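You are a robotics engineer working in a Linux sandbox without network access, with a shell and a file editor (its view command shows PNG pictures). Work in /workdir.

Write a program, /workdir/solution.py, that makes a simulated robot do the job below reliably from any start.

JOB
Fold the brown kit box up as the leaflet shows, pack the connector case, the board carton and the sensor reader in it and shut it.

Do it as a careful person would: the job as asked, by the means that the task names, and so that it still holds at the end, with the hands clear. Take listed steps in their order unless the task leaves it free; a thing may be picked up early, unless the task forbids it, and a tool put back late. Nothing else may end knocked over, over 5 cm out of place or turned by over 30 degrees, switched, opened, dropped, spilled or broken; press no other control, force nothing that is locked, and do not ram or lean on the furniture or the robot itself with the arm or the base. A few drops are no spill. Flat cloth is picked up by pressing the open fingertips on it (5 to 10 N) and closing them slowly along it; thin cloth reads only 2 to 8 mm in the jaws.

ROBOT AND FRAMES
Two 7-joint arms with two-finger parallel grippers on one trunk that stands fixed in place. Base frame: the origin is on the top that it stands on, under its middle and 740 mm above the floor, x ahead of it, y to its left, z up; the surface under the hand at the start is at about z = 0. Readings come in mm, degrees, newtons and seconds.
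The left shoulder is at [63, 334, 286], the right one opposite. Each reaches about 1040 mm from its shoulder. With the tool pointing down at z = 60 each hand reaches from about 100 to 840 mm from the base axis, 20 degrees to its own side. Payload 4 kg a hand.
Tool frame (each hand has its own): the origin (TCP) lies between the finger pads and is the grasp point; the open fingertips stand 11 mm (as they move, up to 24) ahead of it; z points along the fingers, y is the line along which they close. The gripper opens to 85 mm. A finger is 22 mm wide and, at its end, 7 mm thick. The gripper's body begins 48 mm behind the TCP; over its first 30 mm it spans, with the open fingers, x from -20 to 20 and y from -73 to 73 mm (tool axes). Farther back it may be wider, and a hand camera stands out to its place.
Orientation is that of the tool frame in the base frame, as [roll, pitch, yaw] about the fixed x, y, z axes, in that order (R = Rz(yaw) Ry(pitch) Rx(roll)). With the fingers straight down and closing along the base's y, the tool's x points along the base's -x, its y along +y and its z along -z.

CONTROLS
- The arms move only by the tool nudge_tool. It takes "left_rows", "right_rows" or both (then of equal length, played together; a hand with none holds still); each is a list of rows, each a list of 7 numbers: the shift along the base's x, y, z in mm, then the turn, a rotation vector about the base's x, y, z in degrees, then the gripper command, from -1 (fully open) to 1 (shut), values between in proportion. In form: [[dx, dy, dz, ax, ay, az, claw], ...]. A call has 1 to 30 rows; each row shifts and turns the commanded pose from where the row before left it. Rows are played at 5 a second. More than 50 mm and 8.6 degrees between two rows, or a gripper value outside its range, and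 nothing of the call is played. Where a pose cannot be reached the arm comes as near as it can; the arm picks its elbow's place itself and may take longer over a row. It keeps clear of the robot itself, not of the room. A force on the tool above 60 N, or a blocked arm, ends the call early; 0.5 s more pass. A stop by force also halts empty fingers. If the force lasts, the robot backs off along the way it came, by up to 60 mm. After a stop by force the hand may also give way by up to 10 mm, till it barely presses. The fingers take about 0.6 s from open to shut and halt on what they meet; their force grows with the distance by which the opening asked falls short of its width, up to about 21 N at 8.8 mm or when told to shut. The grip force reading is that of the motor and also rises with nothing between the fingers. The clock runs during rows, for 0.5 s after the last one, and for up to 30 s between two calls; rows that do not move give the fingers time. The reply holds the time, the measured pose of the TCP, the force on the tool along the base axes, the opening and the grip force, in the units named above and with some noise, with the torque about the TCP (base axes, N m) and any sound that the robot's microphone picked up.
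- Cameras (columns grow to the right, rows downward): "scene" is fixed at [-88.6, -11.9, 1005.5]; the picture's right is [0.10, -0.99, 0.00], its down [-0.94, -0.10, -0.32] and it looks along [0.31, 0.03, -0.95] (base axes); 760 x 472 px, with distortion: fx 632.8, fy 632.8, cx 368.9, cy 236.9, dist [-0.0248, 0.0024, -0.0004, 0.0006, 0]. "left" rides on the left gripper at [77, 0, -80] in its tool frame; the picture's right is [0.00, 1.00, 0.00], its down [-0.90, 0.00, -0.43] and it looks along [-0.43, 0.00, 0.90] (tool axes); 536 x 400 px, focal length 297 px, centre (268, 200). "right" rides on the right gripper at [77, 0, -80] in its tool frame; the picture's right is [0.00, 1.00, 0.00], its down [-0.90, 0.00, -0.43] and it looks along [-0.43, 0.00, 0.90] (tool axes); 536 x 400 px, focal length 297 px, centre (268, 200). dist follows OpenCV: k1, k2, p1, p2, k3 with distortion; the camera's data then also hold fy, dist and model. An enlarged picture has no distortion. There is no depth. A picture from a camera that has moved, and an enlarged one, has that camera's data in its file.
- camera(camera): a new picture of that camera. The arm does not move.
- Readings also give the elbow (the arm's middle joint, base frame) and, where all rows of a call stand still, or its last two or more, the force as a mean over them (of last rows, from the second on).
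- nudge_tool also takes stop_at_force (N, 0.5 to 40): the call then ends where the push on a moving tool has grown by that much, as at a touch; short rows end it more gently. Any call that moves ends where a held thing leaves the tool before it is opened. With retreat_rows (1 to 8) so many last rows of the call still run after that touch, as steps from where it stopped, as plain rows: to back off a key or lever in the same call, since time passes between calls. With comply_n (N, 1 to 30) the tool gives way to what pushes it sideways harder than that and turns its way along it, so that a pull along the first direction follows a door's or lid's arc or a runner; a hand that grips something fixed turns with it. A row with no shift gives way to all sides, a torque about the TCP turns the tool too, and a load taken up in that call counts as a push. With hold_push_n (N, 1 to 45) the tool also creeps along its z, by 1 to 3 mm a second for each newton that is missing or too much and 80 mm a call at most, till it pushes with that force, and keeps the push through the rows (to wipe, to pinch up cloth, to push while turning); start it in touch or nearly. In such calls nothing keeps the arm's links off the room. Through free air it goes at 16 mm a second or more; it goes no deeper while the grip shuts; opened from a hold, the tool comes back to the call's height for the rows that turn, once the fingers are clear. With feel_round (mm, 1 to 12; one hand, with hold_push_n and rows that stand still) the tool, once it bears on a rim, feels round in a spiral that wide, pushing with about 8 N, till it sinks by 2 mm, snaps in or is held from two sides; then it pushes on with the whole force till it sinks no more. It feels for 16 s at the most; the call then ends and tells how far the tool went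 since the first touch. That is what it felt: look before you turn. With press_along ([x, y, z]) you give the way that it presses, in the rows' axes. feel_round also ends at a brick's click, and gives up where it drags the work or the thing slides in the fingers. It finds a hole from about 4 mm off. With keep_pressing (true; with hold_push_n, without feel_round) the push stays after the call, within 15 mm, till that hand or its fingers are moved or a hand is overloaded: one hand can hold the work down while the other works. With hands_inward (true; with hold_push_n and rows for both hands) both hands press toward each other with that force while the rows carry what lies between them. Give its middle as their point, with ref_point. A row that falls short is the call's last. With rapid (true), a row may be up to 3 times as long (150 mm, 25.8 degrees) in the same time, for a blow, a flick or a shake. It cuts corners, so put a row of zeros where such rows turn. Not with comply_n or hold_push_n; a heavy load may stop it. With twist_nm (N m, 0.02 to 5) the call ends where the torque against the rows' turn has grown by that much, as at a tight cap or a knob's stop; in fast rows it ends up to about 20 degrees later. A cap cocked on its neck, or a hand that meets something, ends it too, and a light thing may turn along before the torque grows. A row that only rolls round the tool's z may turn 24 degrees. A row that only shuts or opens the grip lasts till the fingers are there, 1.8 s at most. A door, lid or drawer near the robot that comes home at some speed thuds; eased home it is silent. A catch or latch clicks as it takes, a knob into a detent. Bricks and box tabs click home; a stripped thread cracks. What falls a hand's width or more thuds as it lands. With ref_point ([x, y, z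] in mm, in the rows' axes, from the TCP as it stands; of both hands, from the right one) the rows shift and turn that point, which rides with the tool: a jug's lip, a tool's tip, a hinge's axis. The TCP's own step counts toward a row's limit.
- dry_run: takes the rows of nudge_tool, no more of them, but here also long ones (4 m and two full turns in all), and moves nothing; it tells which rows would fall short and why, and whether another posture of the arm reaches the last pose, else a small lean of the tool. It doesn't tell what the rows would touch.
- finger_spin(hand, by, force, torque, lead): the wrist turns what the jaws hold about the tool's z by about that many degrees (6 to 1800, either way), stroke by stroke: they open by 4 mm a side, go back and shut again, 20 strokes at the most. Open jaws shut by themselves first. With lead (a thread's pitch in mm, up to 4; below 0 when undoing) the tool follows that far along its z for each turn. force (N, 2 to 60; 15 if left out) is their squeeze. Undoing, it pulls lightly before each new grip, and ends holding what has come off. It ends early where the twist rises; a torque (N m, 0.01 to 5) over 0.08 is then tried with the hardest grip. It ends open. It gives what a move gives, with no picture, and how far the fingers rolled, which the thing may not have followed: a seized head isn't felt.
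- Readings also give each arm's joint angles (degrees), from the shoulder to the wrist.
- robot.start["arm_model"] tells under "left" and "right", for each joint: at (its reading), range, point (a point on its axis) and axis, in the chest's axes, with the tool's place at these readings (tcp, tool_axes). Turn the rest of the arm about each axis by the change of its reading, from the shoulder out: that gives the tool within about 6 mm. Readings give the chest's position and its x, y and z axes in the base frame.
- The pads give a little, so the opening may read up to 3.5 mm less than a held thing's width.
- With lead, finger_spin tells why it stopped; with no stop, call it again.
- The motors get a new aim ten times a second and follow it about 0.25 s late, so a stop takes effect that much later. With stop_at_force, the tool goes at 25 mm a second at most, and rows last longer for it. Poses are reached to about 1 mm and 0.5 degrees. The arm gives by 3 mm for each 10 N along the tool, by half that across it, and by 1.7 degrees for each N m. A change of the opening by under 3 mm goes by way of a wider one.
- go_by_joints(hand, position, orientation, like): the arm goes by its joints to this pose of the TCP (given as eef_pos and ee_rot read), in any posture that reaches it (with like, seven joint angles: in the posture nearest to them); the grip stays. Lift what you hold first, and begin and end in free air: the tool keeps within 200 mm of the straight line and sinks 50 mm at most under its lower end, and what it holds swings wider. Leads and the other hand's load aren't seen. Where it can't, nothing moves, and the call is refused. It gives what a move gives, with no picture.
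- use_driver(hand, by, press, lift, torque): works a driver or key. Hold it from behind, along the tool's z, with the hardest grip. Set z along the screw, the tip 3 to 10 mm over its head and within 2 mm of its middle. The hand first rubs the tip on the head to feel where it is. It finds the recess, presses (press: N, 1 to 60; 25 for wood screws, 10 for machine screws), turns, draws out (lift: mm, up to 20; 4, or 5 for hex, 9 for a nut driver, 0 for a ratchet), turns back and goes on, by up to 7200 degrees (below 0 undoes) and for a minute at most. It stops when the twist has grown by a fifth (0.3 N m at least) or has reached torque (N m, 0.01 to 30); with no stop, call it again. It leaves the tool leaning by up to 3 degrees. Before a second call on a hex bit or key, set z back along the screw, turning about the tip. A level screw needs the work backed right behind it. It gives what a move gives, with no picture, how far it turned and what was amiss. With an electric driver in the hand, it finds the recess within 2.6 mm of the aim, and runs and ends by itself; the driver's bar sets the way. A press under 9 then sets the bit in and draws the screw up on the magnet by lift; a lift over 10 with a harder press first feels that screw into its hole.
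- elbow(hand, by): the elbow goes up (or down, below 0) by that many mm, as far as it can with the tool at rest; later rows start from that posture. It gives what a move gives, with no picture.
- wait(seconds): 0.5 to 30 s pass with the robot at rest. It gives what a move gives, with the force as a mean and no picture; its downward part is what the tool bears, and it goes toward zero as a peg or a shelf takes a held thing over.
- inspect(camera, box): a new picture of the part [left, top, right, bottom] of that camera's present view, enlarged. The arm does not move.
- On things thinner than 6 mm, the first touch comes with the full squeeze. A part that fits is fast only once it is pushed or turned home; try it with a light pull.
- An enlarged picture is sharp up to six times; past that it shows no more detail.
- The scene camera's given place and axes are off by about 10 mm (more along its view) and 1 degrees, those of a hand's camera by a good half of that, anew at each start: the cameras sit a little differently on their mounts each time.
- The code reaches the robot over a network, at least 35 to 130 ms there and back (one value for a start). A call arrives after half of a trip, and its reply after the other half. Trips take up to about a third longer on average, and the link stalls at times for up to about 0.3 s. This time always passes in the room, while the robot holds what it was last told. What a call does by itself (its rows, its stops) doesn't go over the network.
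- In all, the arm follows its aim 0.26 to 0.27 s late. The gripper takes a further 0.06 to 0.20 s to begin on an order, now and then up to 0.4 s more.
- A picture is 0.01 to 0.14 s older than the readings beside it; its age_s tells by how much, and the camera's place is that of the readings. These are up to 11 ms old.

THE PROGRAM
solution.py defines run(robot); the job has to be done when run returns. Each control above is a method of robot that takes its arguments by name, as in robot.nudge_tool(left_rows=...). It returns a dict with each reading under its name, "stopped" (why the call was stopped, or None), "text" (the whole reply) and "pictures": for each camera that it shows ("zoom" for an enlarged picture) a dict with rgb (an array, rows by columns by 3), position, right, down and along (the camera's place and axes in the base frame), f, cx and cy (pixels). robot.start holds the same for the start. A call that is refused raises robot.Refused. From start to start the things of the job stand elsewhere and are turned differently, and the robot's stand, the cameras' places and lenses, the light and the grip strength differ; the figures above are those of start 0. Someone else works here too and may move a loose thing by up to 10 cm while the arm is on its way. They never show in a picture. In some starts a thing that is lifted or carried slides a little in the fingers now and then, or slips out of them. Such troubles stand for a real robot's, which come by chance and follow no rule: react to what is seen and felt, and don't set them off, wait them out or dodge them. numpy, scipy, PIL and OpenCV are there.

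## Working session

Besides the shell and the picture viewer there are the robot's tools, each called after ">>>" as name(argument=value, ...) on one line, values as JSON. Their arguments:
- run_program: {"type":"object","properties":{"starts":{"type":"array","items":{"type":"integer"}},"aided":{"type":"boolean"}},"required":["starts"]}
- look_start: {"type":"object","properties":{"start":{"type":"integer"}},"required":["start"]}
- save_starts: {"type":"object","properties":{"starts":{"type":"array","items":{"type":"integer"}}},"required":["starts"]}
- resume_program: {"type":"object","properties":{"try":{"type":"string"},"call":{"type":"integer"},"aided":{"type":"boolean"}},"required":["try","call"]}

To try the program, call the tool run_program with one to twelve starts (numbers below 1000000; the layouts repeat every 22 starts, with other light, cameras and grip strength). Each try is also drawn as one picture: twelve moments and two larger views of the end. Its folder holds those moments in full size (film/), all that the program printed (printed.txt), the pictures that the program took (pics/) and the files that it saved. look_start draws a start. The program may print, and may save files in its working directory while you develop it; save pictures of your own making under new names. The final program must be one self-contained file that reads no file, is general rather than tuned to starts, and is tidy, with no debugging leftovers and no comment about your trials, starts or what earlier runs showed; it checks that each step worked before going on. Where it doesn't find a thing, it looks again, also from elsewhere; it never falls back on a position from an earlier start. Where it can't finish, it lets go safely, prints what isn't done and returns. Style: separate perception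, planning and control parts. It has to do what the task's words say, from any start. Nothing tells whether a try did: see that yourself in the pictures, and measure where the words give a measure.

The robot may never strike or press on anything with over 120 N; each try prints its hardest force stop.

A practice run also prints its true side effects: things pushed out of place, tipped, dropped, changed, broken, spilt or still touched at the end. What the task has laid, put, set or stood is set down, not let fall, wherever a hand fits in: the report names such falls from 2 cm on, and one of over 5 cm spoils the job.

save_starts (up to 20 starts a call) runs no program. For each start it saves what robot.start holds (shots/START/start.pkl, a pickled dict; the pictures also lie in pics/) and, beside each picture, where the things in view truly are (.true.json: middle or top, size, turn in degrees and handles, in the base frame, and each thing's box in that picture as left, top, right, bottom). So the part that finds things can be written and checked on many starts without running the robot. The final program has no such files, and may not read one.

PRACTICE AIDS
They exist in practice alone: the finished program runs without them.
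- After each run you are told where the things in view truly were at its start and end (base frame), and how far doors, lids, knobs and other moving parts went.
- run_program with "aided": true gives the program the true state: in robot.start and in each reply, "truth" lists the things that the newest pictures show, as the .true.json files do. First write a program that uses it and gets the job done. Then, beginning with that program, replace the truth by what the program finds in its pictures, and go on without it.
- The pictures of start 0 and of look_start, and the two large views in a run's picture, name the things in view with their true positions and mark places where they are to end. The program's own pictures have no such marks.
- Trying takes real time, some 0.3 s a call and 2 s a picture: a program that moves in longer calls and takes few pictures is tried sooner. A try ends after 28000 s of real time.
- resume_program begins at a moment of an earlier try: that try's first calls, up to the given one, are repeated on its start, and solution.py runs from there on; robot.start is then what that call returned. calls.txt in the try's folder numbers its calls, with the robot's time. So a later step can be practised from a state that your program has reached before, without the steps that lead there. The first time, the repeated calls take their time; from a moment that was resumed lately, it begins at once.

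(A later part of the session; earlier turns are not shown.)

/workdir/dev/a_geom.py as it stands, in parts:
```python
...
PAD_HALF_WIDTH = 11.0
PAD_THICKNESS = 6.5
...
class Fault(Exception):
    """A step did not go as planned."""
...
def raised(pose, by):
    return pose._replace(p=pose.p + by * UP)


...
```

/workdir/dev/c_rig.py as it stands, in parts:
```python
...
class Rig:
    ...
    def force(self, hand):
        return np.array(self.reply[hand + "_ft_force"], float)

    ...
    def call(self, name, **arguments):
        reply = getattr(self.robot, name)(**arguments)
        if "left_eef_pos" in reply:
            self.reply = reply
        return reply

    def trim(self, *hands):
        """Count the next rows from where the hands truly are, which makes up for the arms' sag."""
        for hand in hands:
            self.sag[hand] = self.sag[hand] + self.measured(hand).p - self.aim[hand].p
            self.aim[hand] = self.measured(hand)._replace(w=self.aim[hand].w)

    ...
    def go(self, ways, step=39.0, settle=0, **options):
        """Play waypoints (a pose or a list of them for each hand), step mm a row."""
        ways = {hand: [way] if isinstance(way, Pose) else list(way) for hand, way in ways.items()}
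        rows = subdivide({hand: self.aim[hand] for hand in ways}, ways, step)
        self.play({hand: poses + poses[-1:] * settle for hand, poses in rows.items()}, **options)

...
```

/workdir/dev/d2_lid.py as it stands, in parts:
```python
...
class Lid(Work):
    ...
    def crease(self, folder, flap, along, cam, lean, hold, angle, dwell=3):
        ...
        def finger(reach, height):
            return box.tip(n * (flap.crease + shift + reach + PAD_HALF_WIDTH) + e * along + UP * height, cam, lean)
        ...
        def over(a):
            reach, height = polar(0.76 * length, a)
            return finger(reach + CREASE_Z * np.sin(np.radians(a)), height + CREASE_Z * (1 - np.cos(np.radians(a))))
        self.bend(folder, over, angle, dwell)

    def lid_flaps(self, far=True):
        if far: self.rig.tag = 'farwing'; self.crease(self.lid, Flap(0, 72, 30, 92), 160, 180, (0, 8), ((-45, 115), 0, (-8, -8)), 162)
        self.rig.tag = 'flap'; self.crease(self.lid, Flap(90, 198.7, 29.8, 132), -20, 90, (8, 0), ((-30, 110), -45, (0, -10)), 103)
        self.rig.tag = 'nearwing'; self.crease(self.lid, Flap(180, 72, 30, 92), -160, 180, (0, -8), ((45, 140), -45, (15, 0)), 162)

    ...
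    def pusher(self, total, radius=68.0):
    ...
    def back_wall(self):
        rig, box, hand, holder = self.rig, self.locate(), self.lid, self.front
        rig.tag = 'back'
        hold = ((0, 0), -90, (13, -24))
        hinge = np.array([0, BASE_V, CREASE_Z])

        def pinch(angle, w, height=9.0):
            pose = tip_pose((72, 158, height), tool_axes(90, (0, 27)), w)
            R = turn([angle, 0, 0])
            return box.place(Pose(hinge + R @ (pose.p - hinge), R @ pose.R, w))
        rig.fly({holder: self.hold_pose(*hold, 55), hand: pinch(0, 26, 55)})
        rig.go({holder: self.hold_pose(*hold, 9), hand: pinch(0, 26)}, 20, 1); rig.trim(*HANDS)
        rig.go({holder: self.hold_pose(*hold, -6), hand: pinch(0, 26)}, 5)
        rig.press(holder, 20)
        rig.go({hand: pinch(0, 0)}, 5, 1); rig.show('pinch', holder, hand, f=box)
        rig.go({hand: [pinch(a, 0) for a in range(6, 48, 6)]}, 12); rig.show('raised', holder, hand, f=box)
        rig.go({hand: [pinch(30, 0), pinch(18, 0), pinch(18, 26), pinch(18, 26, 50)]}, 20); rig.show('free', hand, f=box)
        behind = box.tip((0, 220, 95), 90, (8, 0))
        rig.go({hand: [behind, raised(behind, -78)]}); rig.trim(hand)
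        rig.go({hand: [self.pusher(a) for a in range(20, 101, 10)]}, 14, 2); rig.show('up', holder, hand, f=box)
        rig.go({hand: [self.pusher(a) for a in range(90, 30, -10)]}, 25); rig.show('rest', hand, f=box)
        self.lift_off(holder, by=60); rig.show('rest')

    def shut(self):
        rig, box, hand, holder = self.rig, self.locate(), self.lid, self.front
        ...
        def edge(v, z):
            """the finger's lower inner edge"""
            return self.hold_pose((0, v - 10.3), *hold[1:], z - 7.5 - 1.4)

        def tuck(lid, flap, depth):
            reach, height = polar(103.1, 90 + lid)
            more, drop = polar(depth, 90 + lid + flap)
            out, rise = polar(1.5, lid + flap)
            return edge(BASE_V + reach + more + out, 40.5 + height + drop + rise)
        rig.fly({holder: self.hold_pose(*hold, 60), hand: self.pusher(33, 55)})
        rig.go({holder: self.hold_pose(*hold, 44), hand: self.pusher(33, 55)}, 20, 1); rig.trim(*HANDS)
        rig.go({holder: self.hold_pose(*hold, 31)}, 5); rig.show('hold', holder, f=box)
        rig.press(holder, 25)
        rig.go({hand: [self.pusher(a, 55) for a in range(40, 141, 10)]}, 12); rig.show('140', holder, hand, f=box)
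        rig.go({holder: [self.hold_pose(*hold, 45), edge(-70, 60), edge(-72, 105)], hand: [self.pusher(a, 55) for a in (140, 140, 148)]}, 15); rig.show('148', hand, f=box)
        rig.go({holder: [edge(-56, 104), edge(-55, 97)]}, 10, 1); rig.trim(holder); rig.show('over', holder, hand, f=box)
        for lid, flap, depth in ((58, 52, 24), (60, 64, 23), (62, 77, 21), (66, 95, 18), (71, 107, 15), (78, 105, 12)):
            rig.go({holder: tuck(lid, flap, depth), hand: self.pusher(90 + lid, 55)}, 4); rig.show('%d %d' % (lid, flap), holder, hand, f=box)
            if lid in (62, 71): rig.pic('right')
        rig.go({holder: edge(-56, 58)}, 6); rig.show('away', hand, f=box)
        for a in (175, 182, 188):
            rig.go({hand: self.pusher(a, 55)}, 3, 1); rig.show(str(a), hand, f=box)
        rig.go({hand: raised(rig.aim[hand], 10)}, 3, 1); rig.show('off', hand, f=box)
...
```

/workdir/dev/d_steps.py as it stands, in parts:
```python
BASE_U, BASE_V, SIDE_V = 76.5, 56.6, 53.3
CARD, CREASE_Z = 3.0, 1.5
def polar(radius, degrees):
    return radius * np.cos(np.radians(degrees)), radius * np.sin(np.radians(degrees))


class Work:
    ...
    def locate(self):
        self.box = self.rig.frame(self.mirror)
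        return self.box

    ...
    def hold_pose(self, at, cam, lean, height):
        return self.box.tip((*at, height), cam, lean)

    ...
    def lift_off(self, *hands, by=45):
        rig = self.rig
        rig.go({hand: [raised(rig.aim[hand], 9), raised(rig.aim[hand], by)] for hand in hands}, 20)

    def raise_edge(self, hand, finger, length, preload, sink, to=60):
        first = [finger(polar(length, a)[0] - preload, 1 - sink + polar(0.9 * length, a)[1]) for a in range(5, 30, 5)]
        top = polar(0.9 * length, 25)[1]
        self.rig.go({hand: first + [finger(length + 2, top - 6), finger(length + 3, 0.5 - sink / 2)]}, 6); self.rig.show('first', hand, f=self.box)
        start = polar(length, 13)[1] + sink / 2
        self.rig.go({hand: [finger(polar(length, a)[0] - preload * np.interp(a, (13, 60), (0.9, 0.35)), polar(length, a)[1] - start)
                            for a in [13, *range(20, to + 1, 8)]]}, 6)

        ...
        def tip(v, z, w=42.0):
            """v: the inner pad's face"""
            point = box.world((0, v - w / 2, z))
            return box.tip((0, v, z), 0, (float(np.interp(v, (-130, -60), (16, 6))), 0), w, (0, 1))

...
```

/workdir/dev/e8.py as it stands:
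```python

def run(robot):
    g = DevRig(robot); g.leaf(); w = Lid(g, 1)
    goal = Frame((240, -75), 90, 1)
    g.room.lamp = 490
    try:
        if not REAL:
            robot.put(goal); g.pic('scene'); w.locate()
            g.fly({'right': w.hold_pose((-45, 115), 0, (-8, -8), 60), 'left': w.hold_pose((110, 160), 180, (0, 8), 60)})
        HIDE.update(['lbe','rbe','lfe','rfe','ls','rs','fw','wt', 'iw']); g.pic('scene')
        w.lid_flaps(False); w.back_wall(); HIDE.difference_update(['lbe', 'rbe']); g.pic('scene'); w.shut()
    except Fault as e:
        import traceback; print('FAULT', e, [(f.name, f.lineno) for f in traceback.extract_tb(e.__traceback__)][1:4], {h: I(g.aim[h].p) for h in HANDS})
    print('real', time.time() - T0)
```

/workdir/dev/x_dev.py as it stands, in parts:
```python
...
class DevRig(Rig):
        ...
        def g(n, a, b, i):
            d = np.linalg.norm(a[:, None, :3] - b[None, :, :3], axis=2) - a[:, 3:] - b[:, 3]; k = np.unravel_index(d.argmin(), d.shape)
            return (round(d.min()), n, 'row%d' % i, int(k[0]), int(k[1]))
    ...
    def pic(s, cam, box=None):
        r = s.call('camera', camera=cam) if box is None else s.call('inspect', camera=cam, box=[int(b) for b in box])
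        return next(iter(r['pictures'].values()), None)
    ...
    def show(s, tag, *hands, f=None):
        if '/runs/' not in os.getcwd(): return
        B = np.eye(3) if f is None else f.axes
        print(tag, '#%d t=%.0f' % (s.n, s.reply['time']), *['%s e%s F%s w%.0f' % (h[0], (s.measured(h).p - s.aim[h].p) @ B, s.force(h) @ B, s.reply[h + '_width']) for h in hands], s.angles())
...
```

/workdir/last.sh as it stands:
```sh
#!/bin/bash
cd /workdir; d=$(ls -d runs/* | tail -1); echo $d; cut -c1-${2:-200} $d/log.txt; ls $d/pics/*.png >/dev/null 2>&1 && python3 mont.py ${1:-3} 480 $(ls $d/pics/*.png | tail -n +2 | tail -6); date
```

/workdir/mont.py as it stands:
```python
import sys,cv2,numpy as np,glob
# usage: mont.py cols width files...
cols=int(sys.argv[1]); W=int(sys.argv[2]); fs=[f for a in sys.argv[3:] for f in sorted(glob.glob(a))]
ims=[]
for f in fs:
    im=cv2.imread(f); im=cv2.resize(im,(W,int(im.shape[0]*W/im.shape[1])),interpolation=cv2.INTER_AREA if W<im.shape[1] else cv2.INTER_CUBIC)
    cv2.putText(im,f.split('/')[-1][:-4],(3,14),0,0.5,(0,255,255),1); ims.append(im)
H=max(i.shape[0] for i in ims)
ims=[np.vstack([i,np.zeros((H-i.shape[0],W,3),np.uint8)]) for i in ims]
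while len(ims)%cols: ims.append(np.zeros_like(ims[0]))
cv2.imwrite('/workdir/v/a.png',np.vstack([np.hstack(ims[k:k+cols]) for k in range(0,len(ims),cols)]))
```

```bash
cd /workdir; ./last.sh | grep -v '^  !'
```

```text
runs/046_start6
down #8 t=332 r e[ 0.4  0.2 11.5] F[-3.6 -4.5 26. ] w0 l e[-0.4 -0.   0.4] F[ 1.  -0.4  1.9] w0 rlw=86 | 238 -73 2 y0 t0
edge #10 t=335 r e[ 0.4  0.3 11.5] F[-3.8 -5.  28.2] w0 l e[-0.9  4.7  1. ] F[2.1 9.7 5. ] w0 rlw=86 | 238 -73 2 y0 t0
edge #11 t=336 r e[ 0.4  0.2 11.5] F[-4.2 -5.8 28.6] w0 l e[-0.9  8.4  1.1] F[ 4.6 20.1  4.9] w0 rlw=86 | 238 -73 2 y0 t0
shift 0.9 preload 8.4 sink 1.5
first #12 t=339 l e[ 0.8  0.  -0.1] F[ 0.1 -0.9  1.4] w0 rlw=86 | 238 -73 2 y0 t0
lifted #13 t=341 l e[-0.8  2.4  1.3] F[0.  5.5 3. ] w0 lf=62 rlw=86 | 238 -73 2 y0 t0
over #14 t=343 l e[-0.1  1.4  0. ] F[-1.7  3.7  0.3] w0 lf=95 rlw=86 | 238 -73 2 y0 t0
rest #16 t=347 lf=48 rlw=86 | 238 -74 2 y0 t0
down #23 t=369 r e[ 0.8  0.4 10.8] F[-5.  -9.4 25.8] w0 l e[-0.6 -0.3  1. ] F[-0.2 -0.1 -0.4] w0 lf=48 rlw=86 | 238 -74 2 y0 t0
edge #25 t=372 r e[ 0.8  0.5 10.8] F[-5.3 -9.2 31.2] w0 l e[-3.6  0.9  1. ] F[-7.6 -1.1  0.2] w0 lf=48 rlw=86 | 238 -74 2 y0 t0
edge #26 t=373 r e[ 1.2  0.6 10.8] F[-4.2 -9.4 31. ] w0 l e[-5.6  1.5  1.1] F[-14.5   0.9   0.6] w0 lf=48 rlw=86 | 238 -74 2 y-1 t0
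shift -0.5 preload 5.6 sink 1.5
first #27 t=375 l e[ 0.7  1.  -0.3] F[-0.1 -0.4  1. ] w0 llw=4 lf=48 rlw=86 | 237 -73 2 y-1 t0
lifted #28 t=378 l e[-5.   3.1  2.4] F[-13.4   2.7   9.3] w0 llw=49 lf=48 rlw=86 | 237 -72 2 y-2 t0
over #29 t=381 l e[0.1 0.1 0.6] F[-1.  -0.2  2.4] w0 llw=156 lf=48 rlw=86 | 237 -72 2 y-2 t0
rest #31 t=384 llw=81 lf=48 rlw=86 | 237 -72 2 y-2 t0
pinch #39 t=406 r e[ 0.9 -0.1  7.1] F[-0.1 -5.  21.5] w0 l e[-1.2 -0.7  0.5] F[ 0.8 -2.4  0.1] w3 lf=48 rlw=90 | 237 -72 2 y-2 t0
raised #40 t=410 r e[0.8 0.9 7.9] F[-1.  -1.8 21.6] w0 l e[-1.9 -0.4  3.3] F[-3.  -3.3 -7. ] w3 bw=43 lf=48 rlw=90 | 237 -70 3 y-1 t1
free #41 t=412 l e[-0.7 -0.9  1.7] F[-0.   0.4  0. ] w26 bw=16 rlw=86 | 237 -71 1 y-2 t0
up #43 t=419 r e[0.7 0.9 7.2] F[ 0.3 -0.7 19.4] w0 l e[ 0.1 -0.9  2.1] F[0.6 0.3 0.3] w0 bw=10 l=-2 rlw=86 | 237 -71 1 y-2 t0
rest #44 t=421 l e[ 1.2 -2.4 -0.1] F[ 0.1 -1.   0.1] w0 bw=10 l=-2 lf=37 rlw=86 | 237 -71 1 y-2 t0
rest #45 t=423 llw=81 l=-2 lf=37 rlw=86 | 237 -71 2 y-2 t0
hold #52 t=430 r e[0.1 0.6 5.8] F[ 0.2 -2.3 17.7] w0 llw=81 l=-2 lf=37 rlw=86 | 237 -70 2 y-2 t0
140 #54 t=437 r e[0.2 0.7 5.7] F[-0.1 -2.3 24.1] w0 l e[1.1 0.8 1.1] F[ 0.5 -0.1 -0.1] w0 bw=10 lbe=82 l=-2 rbe=82 | 237 -70 2 y-2 t0
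148 #55 t=439 l e[0.6 0.5 0.6] F[-0.3 -0.9 -0.2] w0 bw=10 lbe=82 l=-2 rbe=82 | 237 -70 2 y-1 t0
over #56 t=440 r e[0. 0. 0.] F[0.3 0.4 0.1] w0 l e[1.1 0.6 0.8] F[-0.1 -0.6 -0.1] w0 bw=10 lbe=82 l=-2 rbe=82 | 237 -70 2 y-1 t0
58 52 #57 t=441 r e[-0.2 -0.6  1.2] F[ 0.2 -0.7  0.3] w0 l e[1.1 0.5 0.8] F[-0.6  0.1  0.1] w0 bw=10 lbe=82 l=-2 rbe=82 | 237 -70 2 y-1 t0
60 64 #58 t=443 r e[ 0.4 -0.9  0.7] F[ 0.7 -0.4  0. ] w0 l e[0.4 0.3 1.2] F[ 0.3  1.2 -0.8] w0 bw=10 lbe=82 l=-2 rbe=82 | 237 -70 2 y-1 t0
62 77 #59 t=444 r e[-0.4 -1.6  0.4] F[-0.1  0.2  0.3] w0 l e[0.5 0.2 0.7] F[-0.2 -0.  -0.7] w0 bw=10 lbe=82 l=-2 rbe=82 | 237 -70 2 y-1 t0
66 95 #61 t=445 r e[-0.6 -2.5 -0.1] F[-1.3  0.1  0.6] w0 l e[1.3 0.3 1.3] F[-0.5 -0.7 -0.3] w0 bw=10 lbe=82 l=-2 rbe=82 | 237 -70 2 y-1 t0
71 107 #62 t=446 r e[-1.2 -1.5  0.4] F[-0.   0.1 -0.1] w0 l e[1.6 0.7 1. ] F[-0.2  1.  -0.1] w0 bw=10 lbe=82 l=-2 rbe=82 | 237 -70 2 y-1 t0
78 105 #64 t=448 r e[-0.5 -1.   1.3] F[ 0.5 -0.1 -0.3] w0 l e[1.4 0.6 0.4] F[ 0.7  0.8 -0.4] w0 bw=10 lbe=82 l=-2 rbe=82 | 237 -70 2 y-1 t0
away #65 t=449 l e[1.6 0.4 0.7] F[-0.2 -0.4  0.5] w0 bw=10 lbe=82 l=-2 rbe=82 | 237 -70 2 y-1 t0
175 #66 t=450 l e[ 1.6 -0.1  0. ] F[ 1.  -0.1 -0.2] w0 bw=10 lbe=82 l=-2 rbe=82 | 237 -70 2 y-1 t0
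182 #67 t=452 l e[ 1.6 -0.8  0.2] F[-1.   0.2  1.1] w0 bw=10 lbe=82 l=-2 rbe=82 | 237 -70 2 y-1 t0
188 #68 t=453 l e[2.1 0.4 0.1] F[ 0.4 -0.5  0.4] w0 bw=10 lbe=82 l=-2 rbe=82 | 237 -70 2 y-1 t0
off #69 t=455 l e[ 1.5 -1.5  1.5] F[ 0.  -0.6  0.6] w0 bw=10 lbe=82 l=-2 rbe=82 | 237 -70 2 y-1 t0
off #70 t=457 l e[2.1 0.2 1.3] F[ 0.  -0.8 -0.3] w0 bw=10 lbe=82 l=-2 rbe=82 | 237 -70 2 y-1 t0
later #73 t=468 bw=10 lbe=82 l=-2 rbe=82 | 237 -70 2 y-1 t0
real 241.87684082984924
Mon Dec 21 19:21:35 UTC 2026
```

View /workdir/v/a.png

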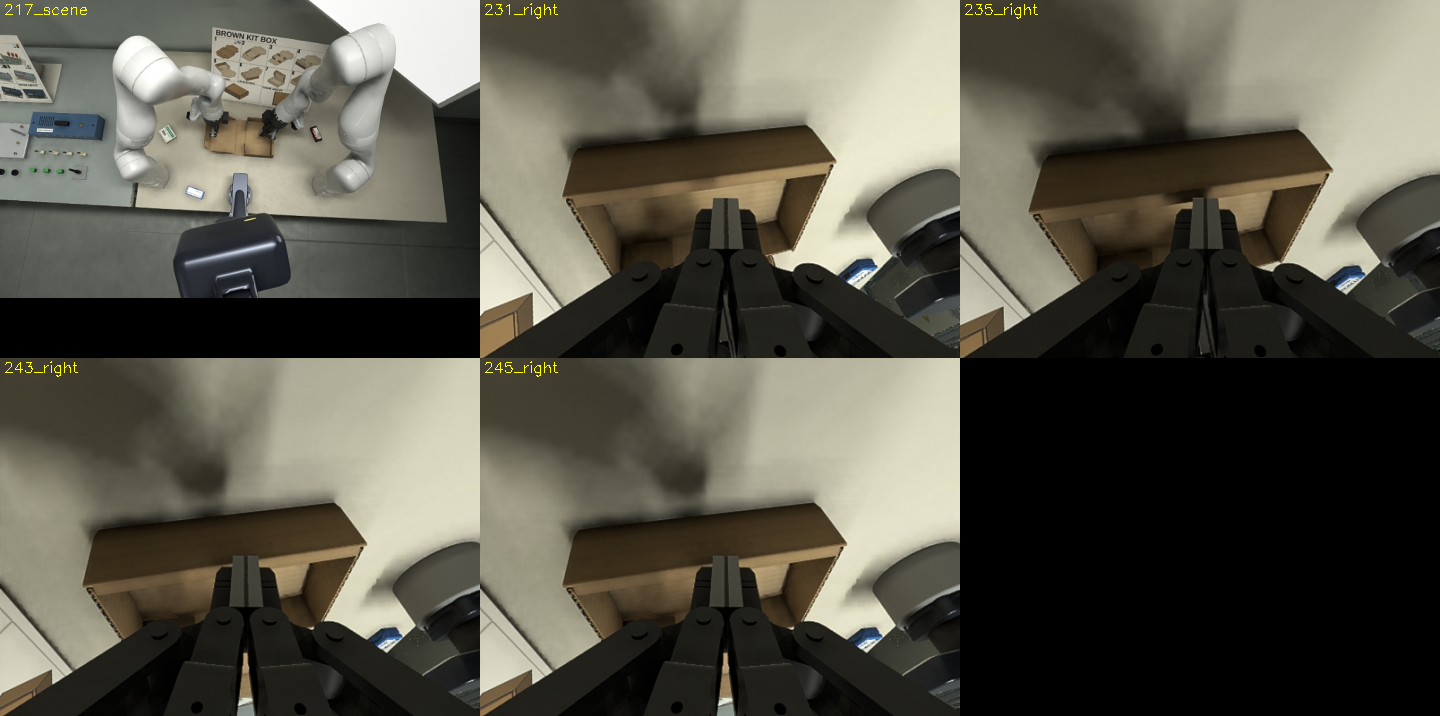

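```bash
cd /workdir; python3 - <<'E'
s=open('dev/d2_lid.py').read()
s=s.replace("""rig.show('free', hand, f=box)
        behind = box.tip((0, 220, 95), 90, (8, 0))
        rig.go({hand: [behind, raised(behind, -78)]}); rig.trim(hand)
""","""rig.show('free', hand, f=box)
        self.back_up()

    def back_up(self):
        rig, box, hand, holder = self.rig, self.locate(), self.lid, self.front
        behind = box.tip((0, 234, 95), 90, (8, 0))
        rig.go({hand: [behind, raised(behind, -83)]}); rig.trim(hand)
""")
s=s.replace("range(20, 101, 10)]}, 14, 2)","range(12, 103, 10)]}, 12, 2)").replace("range(90, 30, -10)]}, 25)","range(90, 30, -10)] + [box.tip((0, 222, 45), 90, (8, 0))]}, 25)")
s=s.replace("(0, -10)), 103)","(0, -10)), 112)").replace("(-8, -8)), 162)","(-8, -8)), 166)").replace("(15, 0)), 162)","(15, 0)), 167)")
s=s.replace("hand: self.pusher(33, 55)","hand: self.pusher(25, 55)").replace("range(40, 141, 10)","range(30, 141, 10)")
open('dev/d2_lid.py','w').write(s)
s=open('dev/e8.py').read()
s=s.replace("w.lid_flaps(False); w.back_wall();","w.back_up();")
open('dev/e8.py','w').write(s)
E
./mk.sh a_geom.py b_arm.py c_rig.py x_dev.py d_steps.py d2_lid.py e8.py; sed -n '168,171p' runs/046_start6/calls.txt
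```

```text
168 409.6 s nudge_tool
169 412.4 s nudge_tool
170 414.1 s nudge_tool
171 418.6 s nudge_tool
```

>>> resume_program(try="046_start6", call=169, aided=true)

```text
start 6: the program ran to its end; ended at 453 s after 26 calls; force stops 1, the hardest at 65 N; side effects: kit box lid is still touched; picture: runs/047_start6/film.png
truly, at the start (base frame, mm): brown kit box middle [146.0, 22.0, 2.0], turned -80.0 degrees; connector case middle [3.0, 176.0, 9.0], turned -16.0 degrees; brown kit box inside top [147.0, 22.0, 3.0], turned -80.0 degrees; board carton middle [238.0, 309.0, 9.0], turned 127.0 degrees; sensor reader middle [267.0, -304.0, 9.0], turned -68.0 degrees; box leaflet middle [483.0, -78.0, 133.0], turned -97.0 degrees; brown kit box right lid wing middle [308.0, -38.0, 2.0], turned to 0.0 degrees (shut 90.0, open 0.0); brown kit box lid flap middle [357.0, 57.0, 2.0], turned to 0.0 degrees (shut 90.0, open 0.0); brown kit box lid middle [291.0, 46.0, 2.0], turned to -0.0 degrees (shut 90.0, open 0.0); brown kit box right back ear middle [236.0, -60.0, 2.0], turned to 0.0 degrees (shut 90.0, open 0.0); brown kit box back wall middle [221.0, 35.0, 2.0], turned to -0.0 degrees (shut 90.0, open 0.0); brown kit box left lid wing middle [279.0, 132.0, 2.0], turned to 0.0 degrees (shut 90.0, open 0.0); brown kit box right side middle [162.0, -73.0, 2.0], turned to 0.0 degrees (shut 90.0, open 0.0); hub hood middle [245.0, 725.0, 40.0], turned -90.0 degrees; brown kit box left back ear middle [204.0, 129.0, 2.0], turned to 0.0 degrees (shut 90.0, open 0.0)
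truly, at the end (base frame, mm): brown kit box middle [236.0, -87.0, 2.0], turned -3.0 degrees; connector case middle [3.0, 176.0, 9.0], turned -16.0 degrees; brown kit box inside top [237.0, -85.0, 3.0], turned -3.0 degrees; board carton middle [238.0, 309.0, 9.0], turned 127.0 degrees; sensor reader middle [267.0, -304.0, 9.0], turned -68.0 degrees; brown kit box lid middle [238.0, -68.0, 76.0], turned to 45.2 degrees (shut 90.0, open 0.0); brown kit box wall top middle [233.0, -140.0, 41.0], turned to 80.0 degrees (shut 90.0, open 0.0); brown kit box lid flap middle [235.0, -120.0, 111.0], turned to 48.4 degrees (shut 90.0, open 0.0); brown kit box inner wall middle [234.0, -136.0, 22.0], turned to 98.8 degrees (shut 90.0, open 0.0); brown kit box front wall middle [233.0, -143.0, 21.0], turned to 89.3 degrees (shut 90.0, open 0.0); brown kit box back wall middle [240.0, -30.0, 21.0], turned to 90.8 degrees (shut 90.0, open 0.0); brown kit box right lid wing middle [310.0, -83.0, 68.0], turned to 85.9 degrees (shut 90.0, open 0.0); brown kit box left lid wing middle [162.0, -74.0, 68.0], turned to 75.4 degrees (shut 90.0, open 0.0); brown kit box left back ear middle [185.0, -32.0, 22.0], turned to 94.2 degrees (shut 90.0, open 0.0); brown kit box right back ear middle [294.0, -38.0, 21.0], turned to 94.2 degrees (shut 90.0, open 0.0); brown kit box right side middle [313.0, -91.0, 21.0], turned to 88.9 degrees (shut 90.0, open 0.0)
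truly, parts that move: brown kit box right lid wing turns from 90 (shut) to 0 (open) degrees: 0 at the start, 0 to 90.5 on the way, 85.9 at the end; brown kit box lid flap turns from 90 (shut) to 0 (open) degrees: 0 at the start, -0.1 to 94.7 on the way, 48.4 at the end; brown kit box lid turns from 90 (shut) to 0 (open) degrees: -0 at the start, -1.8 to 46.4 on the way, 45.2 at the end; brown kit box right back ear turns from 90 (shut) to 0 (open) degrees: 0 at the start, 0 to 124.8 on the way, 94.2 at the end; brown kit box back wall turns from 90 (shut) to 0 (open) degrees: -0 at the start, -0.3 to 92.3 on the way, 90.8 at the end; brown kit box left lid wing turns from 90 (shut) to 0 (open) degrees: 0 at the start, 0 to 154 on the way, 75.4 at the end; brown kit box right side turns from 90 (shut) to 0 (open) degrees: 0 at the start, 0 to 90 on the way, 88.9 at the end; brown kit box left back ear turns from 90 (shut) to 0 (open) degrees: 0 at the start, 0 to 122.8 on the way, 94.2 at the end
```

```bash
cd /workdir; ./last.sh | grep -v '^  !'
```

```text
runs/047_start6
up #3 t=420 r e[-0.1 -0.   8.2] F[ 0.5 -2.4 20.9] w0 l e[-0.3  1.5  1.6] F[-1.2  2.  -0.7] w0 bw=91 llw=81 l=10 lf=48 rlw=86 | 237 -70 1 y-1 t0
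rest #4 t=423 l e[0.5 2.3 0.3] F[-0.1 -0.9  0.5] w0 bw=41 llw=81 lf=48 rlw=86 | 237 -70 1 y-1 t0
rest #5 t=425 bw=41 llw=81 lf=48 rlw=86 | 237 -70 2 y-1 t0
hold #12 t=432 r e[-0.6 -0.4  5.9] F[ 0.9 -0.2 16.4] w0 bw=38 lbe=84 llw=81 lf=48 rbe=84 rlw=86 | 237 -70 2 y-1 t0
140 #14 t=440 r e[-0.6 -1.   5.7] F[-0.5 -3.3 23.9] w0 l e[1.4 0.7 1. ] F[-1.6  8.6  7.7] w0 bw=91 lbe=94 llw=80 l=46 lf=48 rbe=92 rlw=86 | 237 -70 3 y-2 t2
148 #15 t=442 l e[0.8 0.1 1.9] F[-1.3  6.  10.8] w0 bw=91 lbe=90 llw=77 l=46 lf=48 rbe=90 rlw=86 | 237 -81 2 y-3 t0
over #16 t=443 r e[0. 0. 0.] F[-0.5 -2.5  0.1] w0 l e[0.8 0.1 1.9] F[-2.1  6.3 10.1] w0 bw=91 lbe=91 llw=77 l=46 lf=58 rbe=90 rlw=86 | 237 -81 1 y-3 t0
58 52 #17 t=444 r e[-0.9 -1.2  1.9] F[-1.  -4.2 -0.2] w0 l e[0.9 0.1 1.9] F[ 0.2  5.4 10. ] w0 bw=91 lbe=90 llw=77 l=46 lf=63 rbe=90 rlw=86 | 237 -81 1 y-3 t0
60 64 #18 t=446 r e[-0.8 -0.4  1.7] F[-0.7 -0.8 -0.2] w0 l e[1.1 0.9 3.2] F[-1.8  7.6 14. ] w0 bw=91 lbe=90 llw=77 l=46 lf=60 rbe=90 rlw=86 | 237 -81 1 y-3 t0
62 77 #19 t=447 r e[-1.1 -0.8  0.8] F[-0.  -3.6  0.8] w0 l e[1.1 1.7 4.6] F[-2.8 10.6 18.8] w0 bw=91 lbe=92 llw=76 l=46 lf=64 rbe=91 rlw=86 | 237 -81 1 y-3 t0
66 95 #21 t=448 r e[-0.8 -1.5  1. ] F[-1.3 -5.3  0.1] w0 l e[1.3 3.6 7.6] F[-2.9 15.  24.7] w0 bw=91 lbe=96 llw=76 l=46 lf=80 rbe=95 rlw=86 | 237 -81 1 y-3 t0
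71 107 #22 t=449 r e[ 0.1 -0.8  0.9] F[-0.1 -2.4  0. ] w0 l e[ 1.3  4.8 11.8] F[-2.1 19.5 33. ] w0 bw=91 lbe=103 llw=76 l=46 lf=87 rbe=103 rlw=86 | 237 -81 1 y-3 t0
78 105 #24 t=451 r e[0.8 0.1 1.9] F[ 1.  -2.7  0.9] w0 l e[ 1.3  5.9 17.8] F[-4.3 25.7 44.6] w0 bw=92 lbe=116 llw=75 l=46 lf=84 rbe=116 rlw=86 | 237 -82 1 y-3 t0
away #25 t=452 l e[ 1.4  5.4 17.8] F[-3.1 24.6 45.6] w0 bw=92 lbe=123 llw=75 l=45 lf=48 rbe=125 rlw=86 | 237 -82 1 y-3 t0
  #26 ['stopped in row 3 (left hand): the force on the tool passed its limit at 65 N (the readings are from after the stop)']
FAULT stopped in row 3 (left hand): the force on the tool passed its limit at 65 N (the readings are from after the stop); the commanded pose is now the measured one [('shut', 840), ('go', 397), ('pla
real 184.4555640220642
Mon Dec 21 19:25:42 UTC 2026
```

View /workdir/v/a.png

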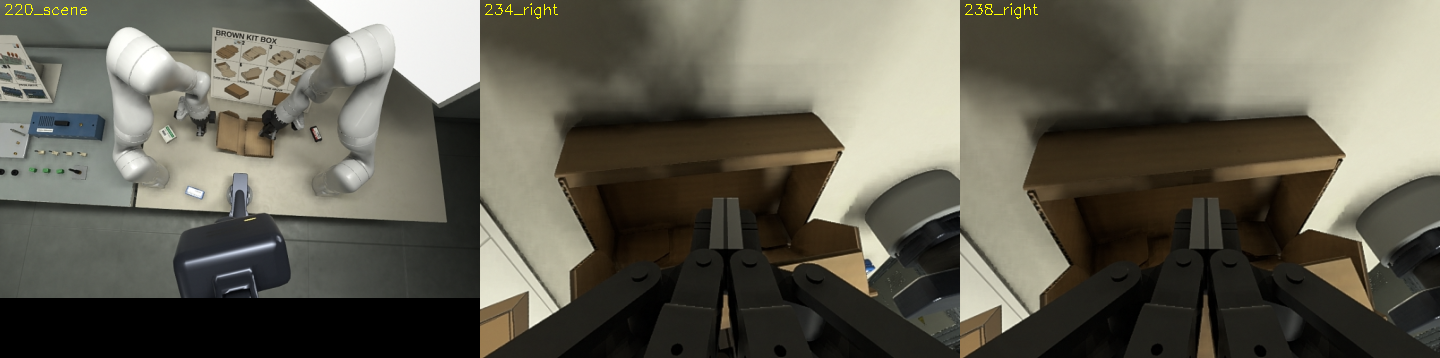

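```bash
cd /workdir
python3 - <<'E'
s=open('dev/d2_lid.py').read()
s=s.replace("""            reach, height = polar(0.76 * length, a)
            return finger(reach + CREASE_Z * np.sin(np.radians(a)), height + CREASE_Z * (1 - np.cos(np.radians(a))))""","""            radius = length * np.interp(a, (125, 160), (0.76, 1.2))
            return finger(polar(radius, a)[0] + CREASE_Z * np.sin(np.radians(a)),
                          polar(min(radius, length), a)[1] + CREASE_Z * (1 - np.cos(np.radians(a))))""")
s=s.replace("def lid_flaps(self, far=True):","def lid_flaps(self, far=True, flap=True):").replace("self.rig.tag = 'flap'; self.crease","if flap: self.rig.tag = 'flap'; self.crease").replace("(15, 0)), 167)","(15, 0)), 166)")
s=s.replace("rig.show('140', holder, hand, f=box)","rig.show('140', holder, hand, f=box)\n        if rig.force(hand)[2] > 6: raise Fault('jam')")
open('dev/d2_lid.py','w').write(s)
s=open('dev/d_steps.py').read()
s=s.replace("start = polar(length, 13)[1] + sink / 2","start = polar(length, 8)[1] + sink / 2").replace("np.interp(a, (13, 60), (0.9, 0.35))","np.interp(a, (8, 60), (0.95, 0.2))").replace("for a in [13, *range(20, to + 1, 8)]]","for a in [8, 13, *range(20, to + 1, 8)]]")
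open('dev/d_steps.py','w').write(s)
s=open('dev/e8.py').read()
s=s.replace("w.back_up();","w.lid_flaps(False, False); w.back_wall();")
open('dev/e8.py','w').write(s)
E
./mk.sh a_geom.py b_arm.py c_rig.py x_dev.py d_steps.py d2_lid.py e8.py; python3 fake.py 6 | grep -v swing
```

```text
shift 0.0 preload 6.0 sink 1.5
real 2.4105091094970703
sim time 104
```

>>> resume_program(try="046_start6", call=144, aided=true)

```text
start 6: the program ran to its end; ended at 472 s after 58 calls; force stops 0; side effects: kit box flap is still touched; picture: runs/048_start6/film.png
truly, at the start (base frame, mm): brown kit box middle [146.0, 22.0, 2.0], turned -80.0 degrees; connector case middle [3.0, 176.0, 9.0], turned -16.0 degrees; brown kit box inside top [147.0, 22.0, 3.0], turned -80.0 degrees; board carton middle [238.0, 309.0, 9.0], turned 127.0 degrees; sensor reader middle [267.0, -304.0, 9.0], turned -68.0 degrees; box leaflet middle [483.0, -78.0, 133.0], turned -97.0 degrees; brown kit box right lid wing middle [308.0, -38.0, 2.0], turned to 0.0 degrees (shut 90.0, open 0.0); brown kit box lid flap middle [357.0, 57.0, 2.0], turned to 0.0 degrees (shut 90.0, open 0.0); brown kit box lid middle [291.0, 46.0, 2.0], turned to -0.0 degrees (shut 90.0, open 0.0); brown kit box right back ear middle [236.0, -60.0, 2.0], turned to 0.0 degrees (shut 90.0, open 0.0); brown kit box back wall middle [221.0, 35.0, 2.0], turned to -0.0 degrees (shut 90.0, open 0.0); brown kit box left lid wing middle [279.0, 132.0, 2.0], turned to 0.0 degrees (shut 90.0, open 0.0); brown kit box right side middle [162.0, -73.0, 2.0], turned to 0.0 degrees (shut 90.0, open 0.0); hub hood middle [245.0, 725.0, 40.0], turned -90.0 degrees; brown kit box left back ear middle [204.0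, 129.0, 2.0], turned to 0.0 degrees (shut 90.0, open 0.0)
truly, at the end (base frame, mm): brown kit box middle [238.0, -63.0, 2.0], turned -2.0 degrees; connector case middle [3.0, 176.0, 9.0], turned -16.0 degrees; board carton middle [238.0, 309.0, 9.0], turned 127.0 degrees; sensor reader middle [267.0, -304.0, 9.0], turned -68.0 degrees; brown kit box lid flap middle [236.0, -118.0, 59.0], turned to 34.6 degrees (shut 90.0, open 0.0); brown kit box wall top middle [236.0, -116.0, 41.0], turned to 80.1 degrees (shut 90.0, open 0.0); brown kit box front wall middle [236.0, -119.0, 21.0], turned to 89.3 degrees (shut 90.0, open 0.0); brown kit box lid middle [238.0, -54.0, 53.0], turned to 79.6 degrees (shut 90.0, open 0.0); brown kit box right lid wing middle [310.0, -62.0, 40.0], turned to 86.6 degrees (shut 90.0, open 0.0); brown kit box left lid wing middle [165.0, -57.0, 40.0], turned to 87.1 degrees (shut 90.0, open 0.0); brown kit box back wall middle [239.0, -5.0, 21.0], turned to 86.7 degrees (shut 90.0, open 0.0); brown kit box right side middle [314.0, -65.0, 21.0], turned to 88.9 degrees (shut 90.0, open 0.0); brown kit box right back ear middle [294.0, -11.0, 21.0], turned to 89.2 degrees (shut 90.0, open 0.0); brown kit box left side middle [161.0, -60.0, 21.0], turned to 88.9 degrees (shut 90.0, open 0.0); box leaflet middle [483.0, -78.0, 133.0], turned -97.0 degrees
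truly, parts that move: brown kit box right lid wing turns from 90 (shut) to 0 (open) degrees: 0 at the start, 0 to 90.4 on the way, 86.6 at the end; brown kit box lid flap turns from 90 (shut) to 0 (open) degrees: 0 at the start, -0.1 to 94.7 on the way, 34.6 at the end; brown kit box lid turns from 90 (shut) to 0 (open) degrees: -0 at the start, -1.8 to 87.1 on the way, 79.6 at the end; brown kit box right back ear turns from 90 (shut) to 0 (open) degrees: 0 at the start, 0 to 90.1 on the way, 89.2 at the end; brown kit box back wall turns from 90 (shut) to 0 (open) degrees: -0 at the start, -0.3 to 90.7 on the way, 86.7 at the end; brown kit box left lid wing turns from 90 (shut) to 0 (open) degrees: 0 at the start, 0 to 164.1 on the way, 87.1 at the end; brown kit box right side turns from 90 (shut) to 0 (open) degrees: 0 at the start, 0 to 90 on the way, 88.9 at the end; brown kit box left back ear turns from 90 (shut) to 0 (open) degrees: 0 at the start, 0 to 90.1 on the way, 89.2 at the end
```

```bash
cd /workdir; ./last.sh | grep -v '^  !'
```

```text
runs/048_start6
down #8 t=369 r e[-0.2  0.2 11.1] F[ -5.  -10.   26.7] w0 l e[-0.1  0.2  0.4] F[-0.5 -1.5  1.1] w0 lf=48 rlw=86 | 238 -74 2 y0 t0
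edge #10 t=372 r e[-0.1  0.4 11.1] F[ -4.3 -10.4  29.4] w0 l e[-3.5  1.6  1. ] F[-9.9 -1.3  3. ] w0 lf=48 rlw=86 | 238 -74 2 y0 t0
edge #11 t=373 r e[ 0.1  0.6 11.1] F[ -4.9 -10.3  29.2] w0 l e[-4.4  2.1  1.1] F[-10.8  -0.    1.6] w0 lf=48 rlw=86 | 238 -74 2 y-1 t0
shift -0.4 preload 4.4 sink 1.5
first #12 t=376 l e[ 1.5  1.3 -0.3] F[-0.2  0.4  2.3] w0 llw=2 lf=48 rlw=86 | 237 -73 2 y-1 t0
lifted #13 t=378 l e[-3.6  2.5  0.8] F[-9.7  2.3  4.9] w0 llw=50 lf=48 rlw=86 | 237 -72 2 y-2 t0
over #14 t=381 l e[1.  0.4 0.2] F[-0.7 -0.9  1.2] w0 llw=164 lf=48 rlw=86 | 237 -72 2 y-2 t0
rest #16 t=385 llw=87 lf=48 rlw=86 | 237 -72 2 y-2 t0
pinch #24 t=407 r e[ 0.6 -0.2  7. ] F[ 0.4 -3.1 21.2] w0 l e[-0.8 -0.1  0.1] F[1.9 1.8 0.4] w3 lf=48 rlw=90 | 237 -71 2 y-2 t0
raised #25 t=410 r e[0.6 0.8 7.1] F[-0.6 -1.5 20.2] w0 l e[-2.  -0.3  1.2] F[-2.3 -2.4 -6.4] w3 bw=44 lf=48 rlw=90 | 237 -71 2 y-1 t0
free #26 t=413 l e[-0.9 -0.4  1.4] F[ 0.  -0.3 -0.6] w26 bw=16 lf=48 rlw=86 | 237 -71 1 y-2 t0
up #28 t=421 r e[0.7 0.5 6.9] F[ 0.2 -2.8 20.5] w0 l e[0.9 1.2 0.7] F[-0.   1.   0.6] w0 bw=91 llw=87 l=10 lf=48 rlw=86 | 237 -71 1 y-2 t0
rest #29 t=424 l e[ 1.3  2.9 -0.7] F[-0.1 -1.   0.4] w0 bw=41 lf=48 rlw=86 | 237 -71 1 y-2 t0
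rest #30 t=426 bw=41 lf=48 rlw=86 | 237 -71 2 y-2 t0
hold #37 t=433 r e[ 0.7 -0.9  5.7] F[-0.5 -2.  15.6] w0 bw=38 lbe=84 llw=87 lf=48 rbe=84 rlw=86 | 237 -71 2 y-2 t0
140 #39 t=440 r e[ 0.8 -0.3  5.4] F[ 0.6 -3.5 24.8] w0 l e[ 2.5 -0.9 -1.6] F[-0.7  1.6  0.4] w0 bw=91 lbe=90 llw=87 l=50 lf=48 rbe=90 rlw=86 | 237 -71 2 y-2 t0
148 #40 t=442 l e[ 1.8 -1.2 -1.6] F[-0.1  0.8  1.5] w0 bw=91 lbe=90 llw=87 l=55 lf=48 rbe=90 rlw=86 | 236 -76 2 y-2 t0
over #41 t=444 r e[0. 0. 0.] F[-0.3 -0.8  0. ] w0 l e[ 2.7 -1.5 -1.9] F[-0.6  0.5  1.1] w0 bw=91 lbe=90 llw=87 l=56 lf=52 rbe=90 rlw=86 | 236 -76 2 y-2 t0
58 52 #42 t=445 r e[-1.  -0.3  1.8] F[ 0.1 -0.1  1.1] w0 l e[ 2.3 -1.4 -2.2] F[-0.5 -0.   0.7] w0 bw=90 lbe=90 llw=87 l=56 lf=60 rbe=90 rlw=86 | 236 -76 2 y-2 t0
60 64 #43 t=446 r e[-0.4 -0.6  1.8] F[0.  0.  2.1] w0 l e[ 2.2 -0.4 -1.8] F[0.1 0.  0. ] w0 bw=88 lbe=89 llw=87 l=61 lf=64 rbe=89 rlw=86 | 236 -74 2 y-2 t0
62 77 #44 t=447 r e[-0.7 -0.7  1. ] F[ 0.5 -1.8  0.6] w0 l e[ 2.  -1.1 -2.3] F[0.6 0.6 1.4] w0 bw=87 lbe=89 llw=87 l=67 lf=68 rbe=89 rlw=86 | 236 -72 2 y-2 t0
66 95 #46 t=449 r e[-0.7 -0.9  1.2] F[ 0.1 -0.7  1.3] w0 l e[ 2.2 -1.2 -2.7] F[ 0.6 -0.5  0.3] w0 bw=84 lbe=89 llw=87 l=76 lf=61 rbe=89 rlw=86 | 237 -68 2 y-2 t0
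71 107 #47 t=450 r e[ 0.8 -0.5  0.4] F[-0.2 -0.9  1.4] w0 l e[ 1.4 -0.8 -1.9] F[-0.5  0.2 -0.5] w0 bw=85 lbe=89 llw=87 l=80 lf=58 rbe=89 rlw=86 | 237 -63 2 y-1 t0
78 105 #49 t=452 r e[ 0.7 -0.2  0.4] F[ 0.2 -1.1  0.3] w0 l e[ 1.9 -0.8 -1.2] F[-0.5  0.4  2.2] w0 bw=87 lbe=89 llw=87 l=83 lf=54 rbe=89 rlw=87 | 237 -62 2 y-1 t0
away #50 t=453 l e[ 2.  -0.8 -1.4] F[-0.   0.6  1. ] w0 bw=87 lbe=89 llw=87 l=83 lf=48 rbe=89 rlw=87 | 237 -62 2 y-1 t0
175 #51 t=454 l e[ 2.2 -2.1  1.5] F[-0.8 -0.3  6.9] w0 bw=90 lbe=90 llw=87 l=85 lf=34 rbe=90 rlw=87 | 237 -62 2 y-1 t0
182 #52 t=456 l e[ 1.9 -1.8  6.6] F[-2.2 -0.1 16.7] w0 bw=90 lbe=90 llw=87 l=87 lf=14 rbe=90 rlw=87 | 237 -62 1 y-1 t0
188 #53 t=457 l e[ 2.  -2.5 11.9] F[-3.9  2.5 30.3] w0 bw=91 lbe=90 llw=87 l=87 lf=11 rbe=90 rlw=87 | 237 -63 1 y-2 t0
off #54 t=459 l e[ 2.1 -2.6  2.4] F[-1.   0.3  9.3] w0 bw=91 lbe=90 llw=87 l=87 lf=13 rbe=90 rlw=87 | 238 -63 1 y-2 t0
off #55 t=461 l e[ 1.2 -0.9 -1.9] F[ 0.2 -0.4  0.9] w0 bw=87 lbe=89 llw=87 l=80 lf=34 rbe=89 rlw=87 | 238 -63 2 y-2 t0
later #58 t=472 bw=87 lbe=89 llw=87 l=80 lf=35 rbe=89 rlw=87 | 238 -63 2 y-2 t0
real 190.82309460639954
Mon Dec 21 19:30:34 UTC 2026
```

View /workdir/v/a.png

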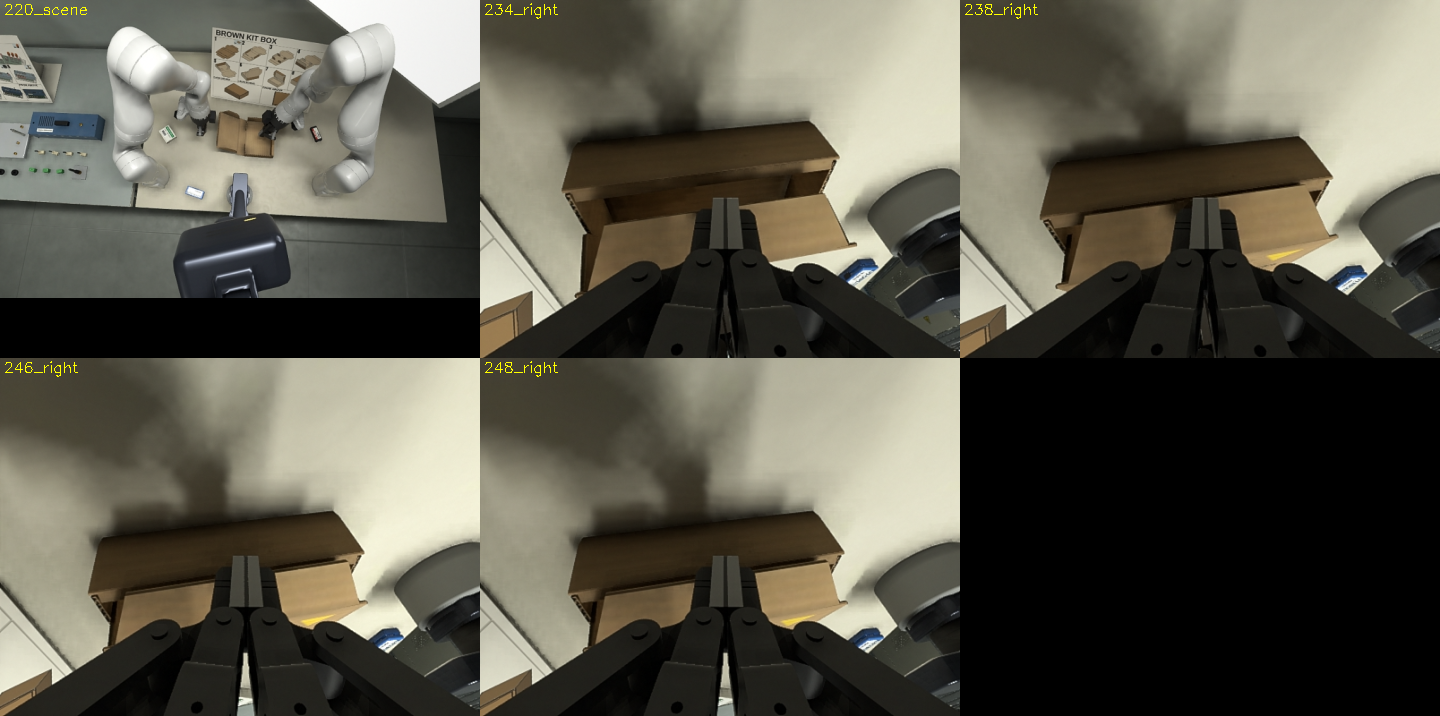

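```bash
cd /workdir
python3 - <<'E'
s=open('dev/d2_lid.py').read()
i=s.index("        rig.go({holder: [self.hold_pose(*hold, 45), edge(-70, 60)")
s=s[:i]+'''        self.tuck()

    def on_lid(self, angle, radius=55.0):
        """Closed finger whose front edge is on the lid, which has turned by angle from upright."""
        lean = np.interp(angle, (30, 50, 68), (8, 10.4, 22))
        reach, height = polar(radius, 90 + angle)
        out, rise = polar(1.5, angle)
        ahead, drop = polar(2 * PAD_HALF_WIDTH, lean)
        extra = 2 * PAD_HALF_WIDTH * max(0.0, np.sin(np.radians(lean + angle - 90)))
        return self.box.tip((0, BASE_V + reach + out + ahead / 2, 40.5 + height + rise - drop + extra), 90, (0, lean))

    def tuck(self):
        rig, box, hand, holder = self.rig, self.locate(), self.lid, self.front
        rig.tag = 'tuck'

        def back(v, z=45.0, lean=0.0):
            return box.tip((0, v - PAD_THICKNESS, z), 0, (10, lean))
        up = raised(rig.aim[holder], 14)
        rig.go({holder: up}, 5, 1); rig.show('let go', hand, f=box)
        rig.go({holder: up._replace(p=up.p + box.axes @ [0, -35, 0])}, 20); rig.show('aside', hand, f=box)
        rig.go({hand: [self.on_lid(a) for a in (52, 56, 60, 64, 69)]}, 5, 1); rig.show('69', hand, f=box)
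        rig.go({holder: [back(-92, 50, -8), back(-74)]}, 20, 1); rig.trim(holder); rig.show('ready', holder, hand, f=box)
        for v in (-66, -61, -56, -51, -46):
            rig.go({holder: back(v)}, 3); rig.show(str(v), holder, hand, f=box)
        rig.pic('right')
        for a, v in ((74, -47), (80, -49)):
            rig.go({holder: back(v), hand: self.on_lid(a)}, 3); rig.show(str(a), holder, hand, f=box)
        rig.go({holder: [back(-54, 47), back(-54, 72, -10), back(-30, 72, -10)]}, 15); rig.show('over', hand, f=box)
        for z in (50, 42, 37):
            rig.go({holder: back(-30, z, -10)}, 5, 1); rig.show('press', holder, f=box)
        self.lift_off(hand, by=50); rig.show('off', holder, f=box)
        self.lift_off(holder, by=50); rig.show('off', holder, f=box)
        rig.call('wait', seconds=10); rig.pic('right'); rig.show('later')
'''
open('dev/d2_lid.py','w').write(s)
s=open('dev/e8.py').read()
s=s.replace("w.lid_flaps(False, False); w.back_wall(); HIDE.difference_update(['lbe', 'rbe']); g.pic('scene'); w.shut()","w.tuck() if REAL else w.shut()")
open('dev/e8.py','w').write(s)
E
./mk.sh a_geom.py b_arm.py c_rig.py x_dev.py d_steps.py d2_lid.py e8.py; python3 fake.py 6 | grep -v swing
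```

```text
  !tuck #15 clear 49 slack 4 | r 34 29 30 141 -58 43 -42 right-leaf/lamp row1
  !tuck #26 clear -2 slack 9 | r 46 21 15 134 -35 35 -1 l-r row4 2 9
  !tuck #27 clear -1 slack 10 | r 44 24 12 135 -39 31 4 l-r row0 2 9
  !tuck #28 clear 10 slack 10 | r 43 26 11 135 -41 29 6 l-r row0 2 9
  !tuck #29 clear 12 slack 10 | r 42 27 10 135 -42 28 7 l-r row0 13 8
  !tuck #30 clear 2 slack 17 | l 41 23 -19 126 -18 14 -130 l-r row2 13 9
  !tuck #31 clear 3 slack 10 | r 48 18 17 133 -32 38 -4 l-r row0 13 9
real 1.0297536849975586
sim time 48
```

```bash
cd /workdir; sed -i 's/back(-54, 72, -10), back(-30, 72, -10)/back(-54, 72, -14), back(-32, 72, -14)/; s/back(-30, z, -10)/back(-32, z, -14)/; s/def back(v, z=45.0, lean=0.0)/def back(v, z=45.0, lean=-3.0)/' dev/d2_lid.py; ./mk.sh a_geom.py b_arm.py c_rig.py x_dev.py d_steps.py d2_lid.py e8.py; python3 fake.py 6 | grep -v swing
```

```text
  !tuck #15 clear 49 slack 4 | r 34 29 30 141 -58 43 -42 right-leaf/lamp row1
  !tuck #26 clear 5 slack 7 | r 39 20 11 136 -41 33 8 l-r row4 2 9
  !tuck #27 clear 7 slack 8 | r 36 24 8 137 -46 29 14 l-r row0 2 9
  !tuck #30 clear 9 slack 17 | l 41 23 -19 126 -18 14 -130 l-r row3 11 8
  !tuck #31 clear 10 slack 7 | r 41 18 13 135 -37 36 4 l-r row0 11 8
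real 1.2620415687561035
sim time 48
```

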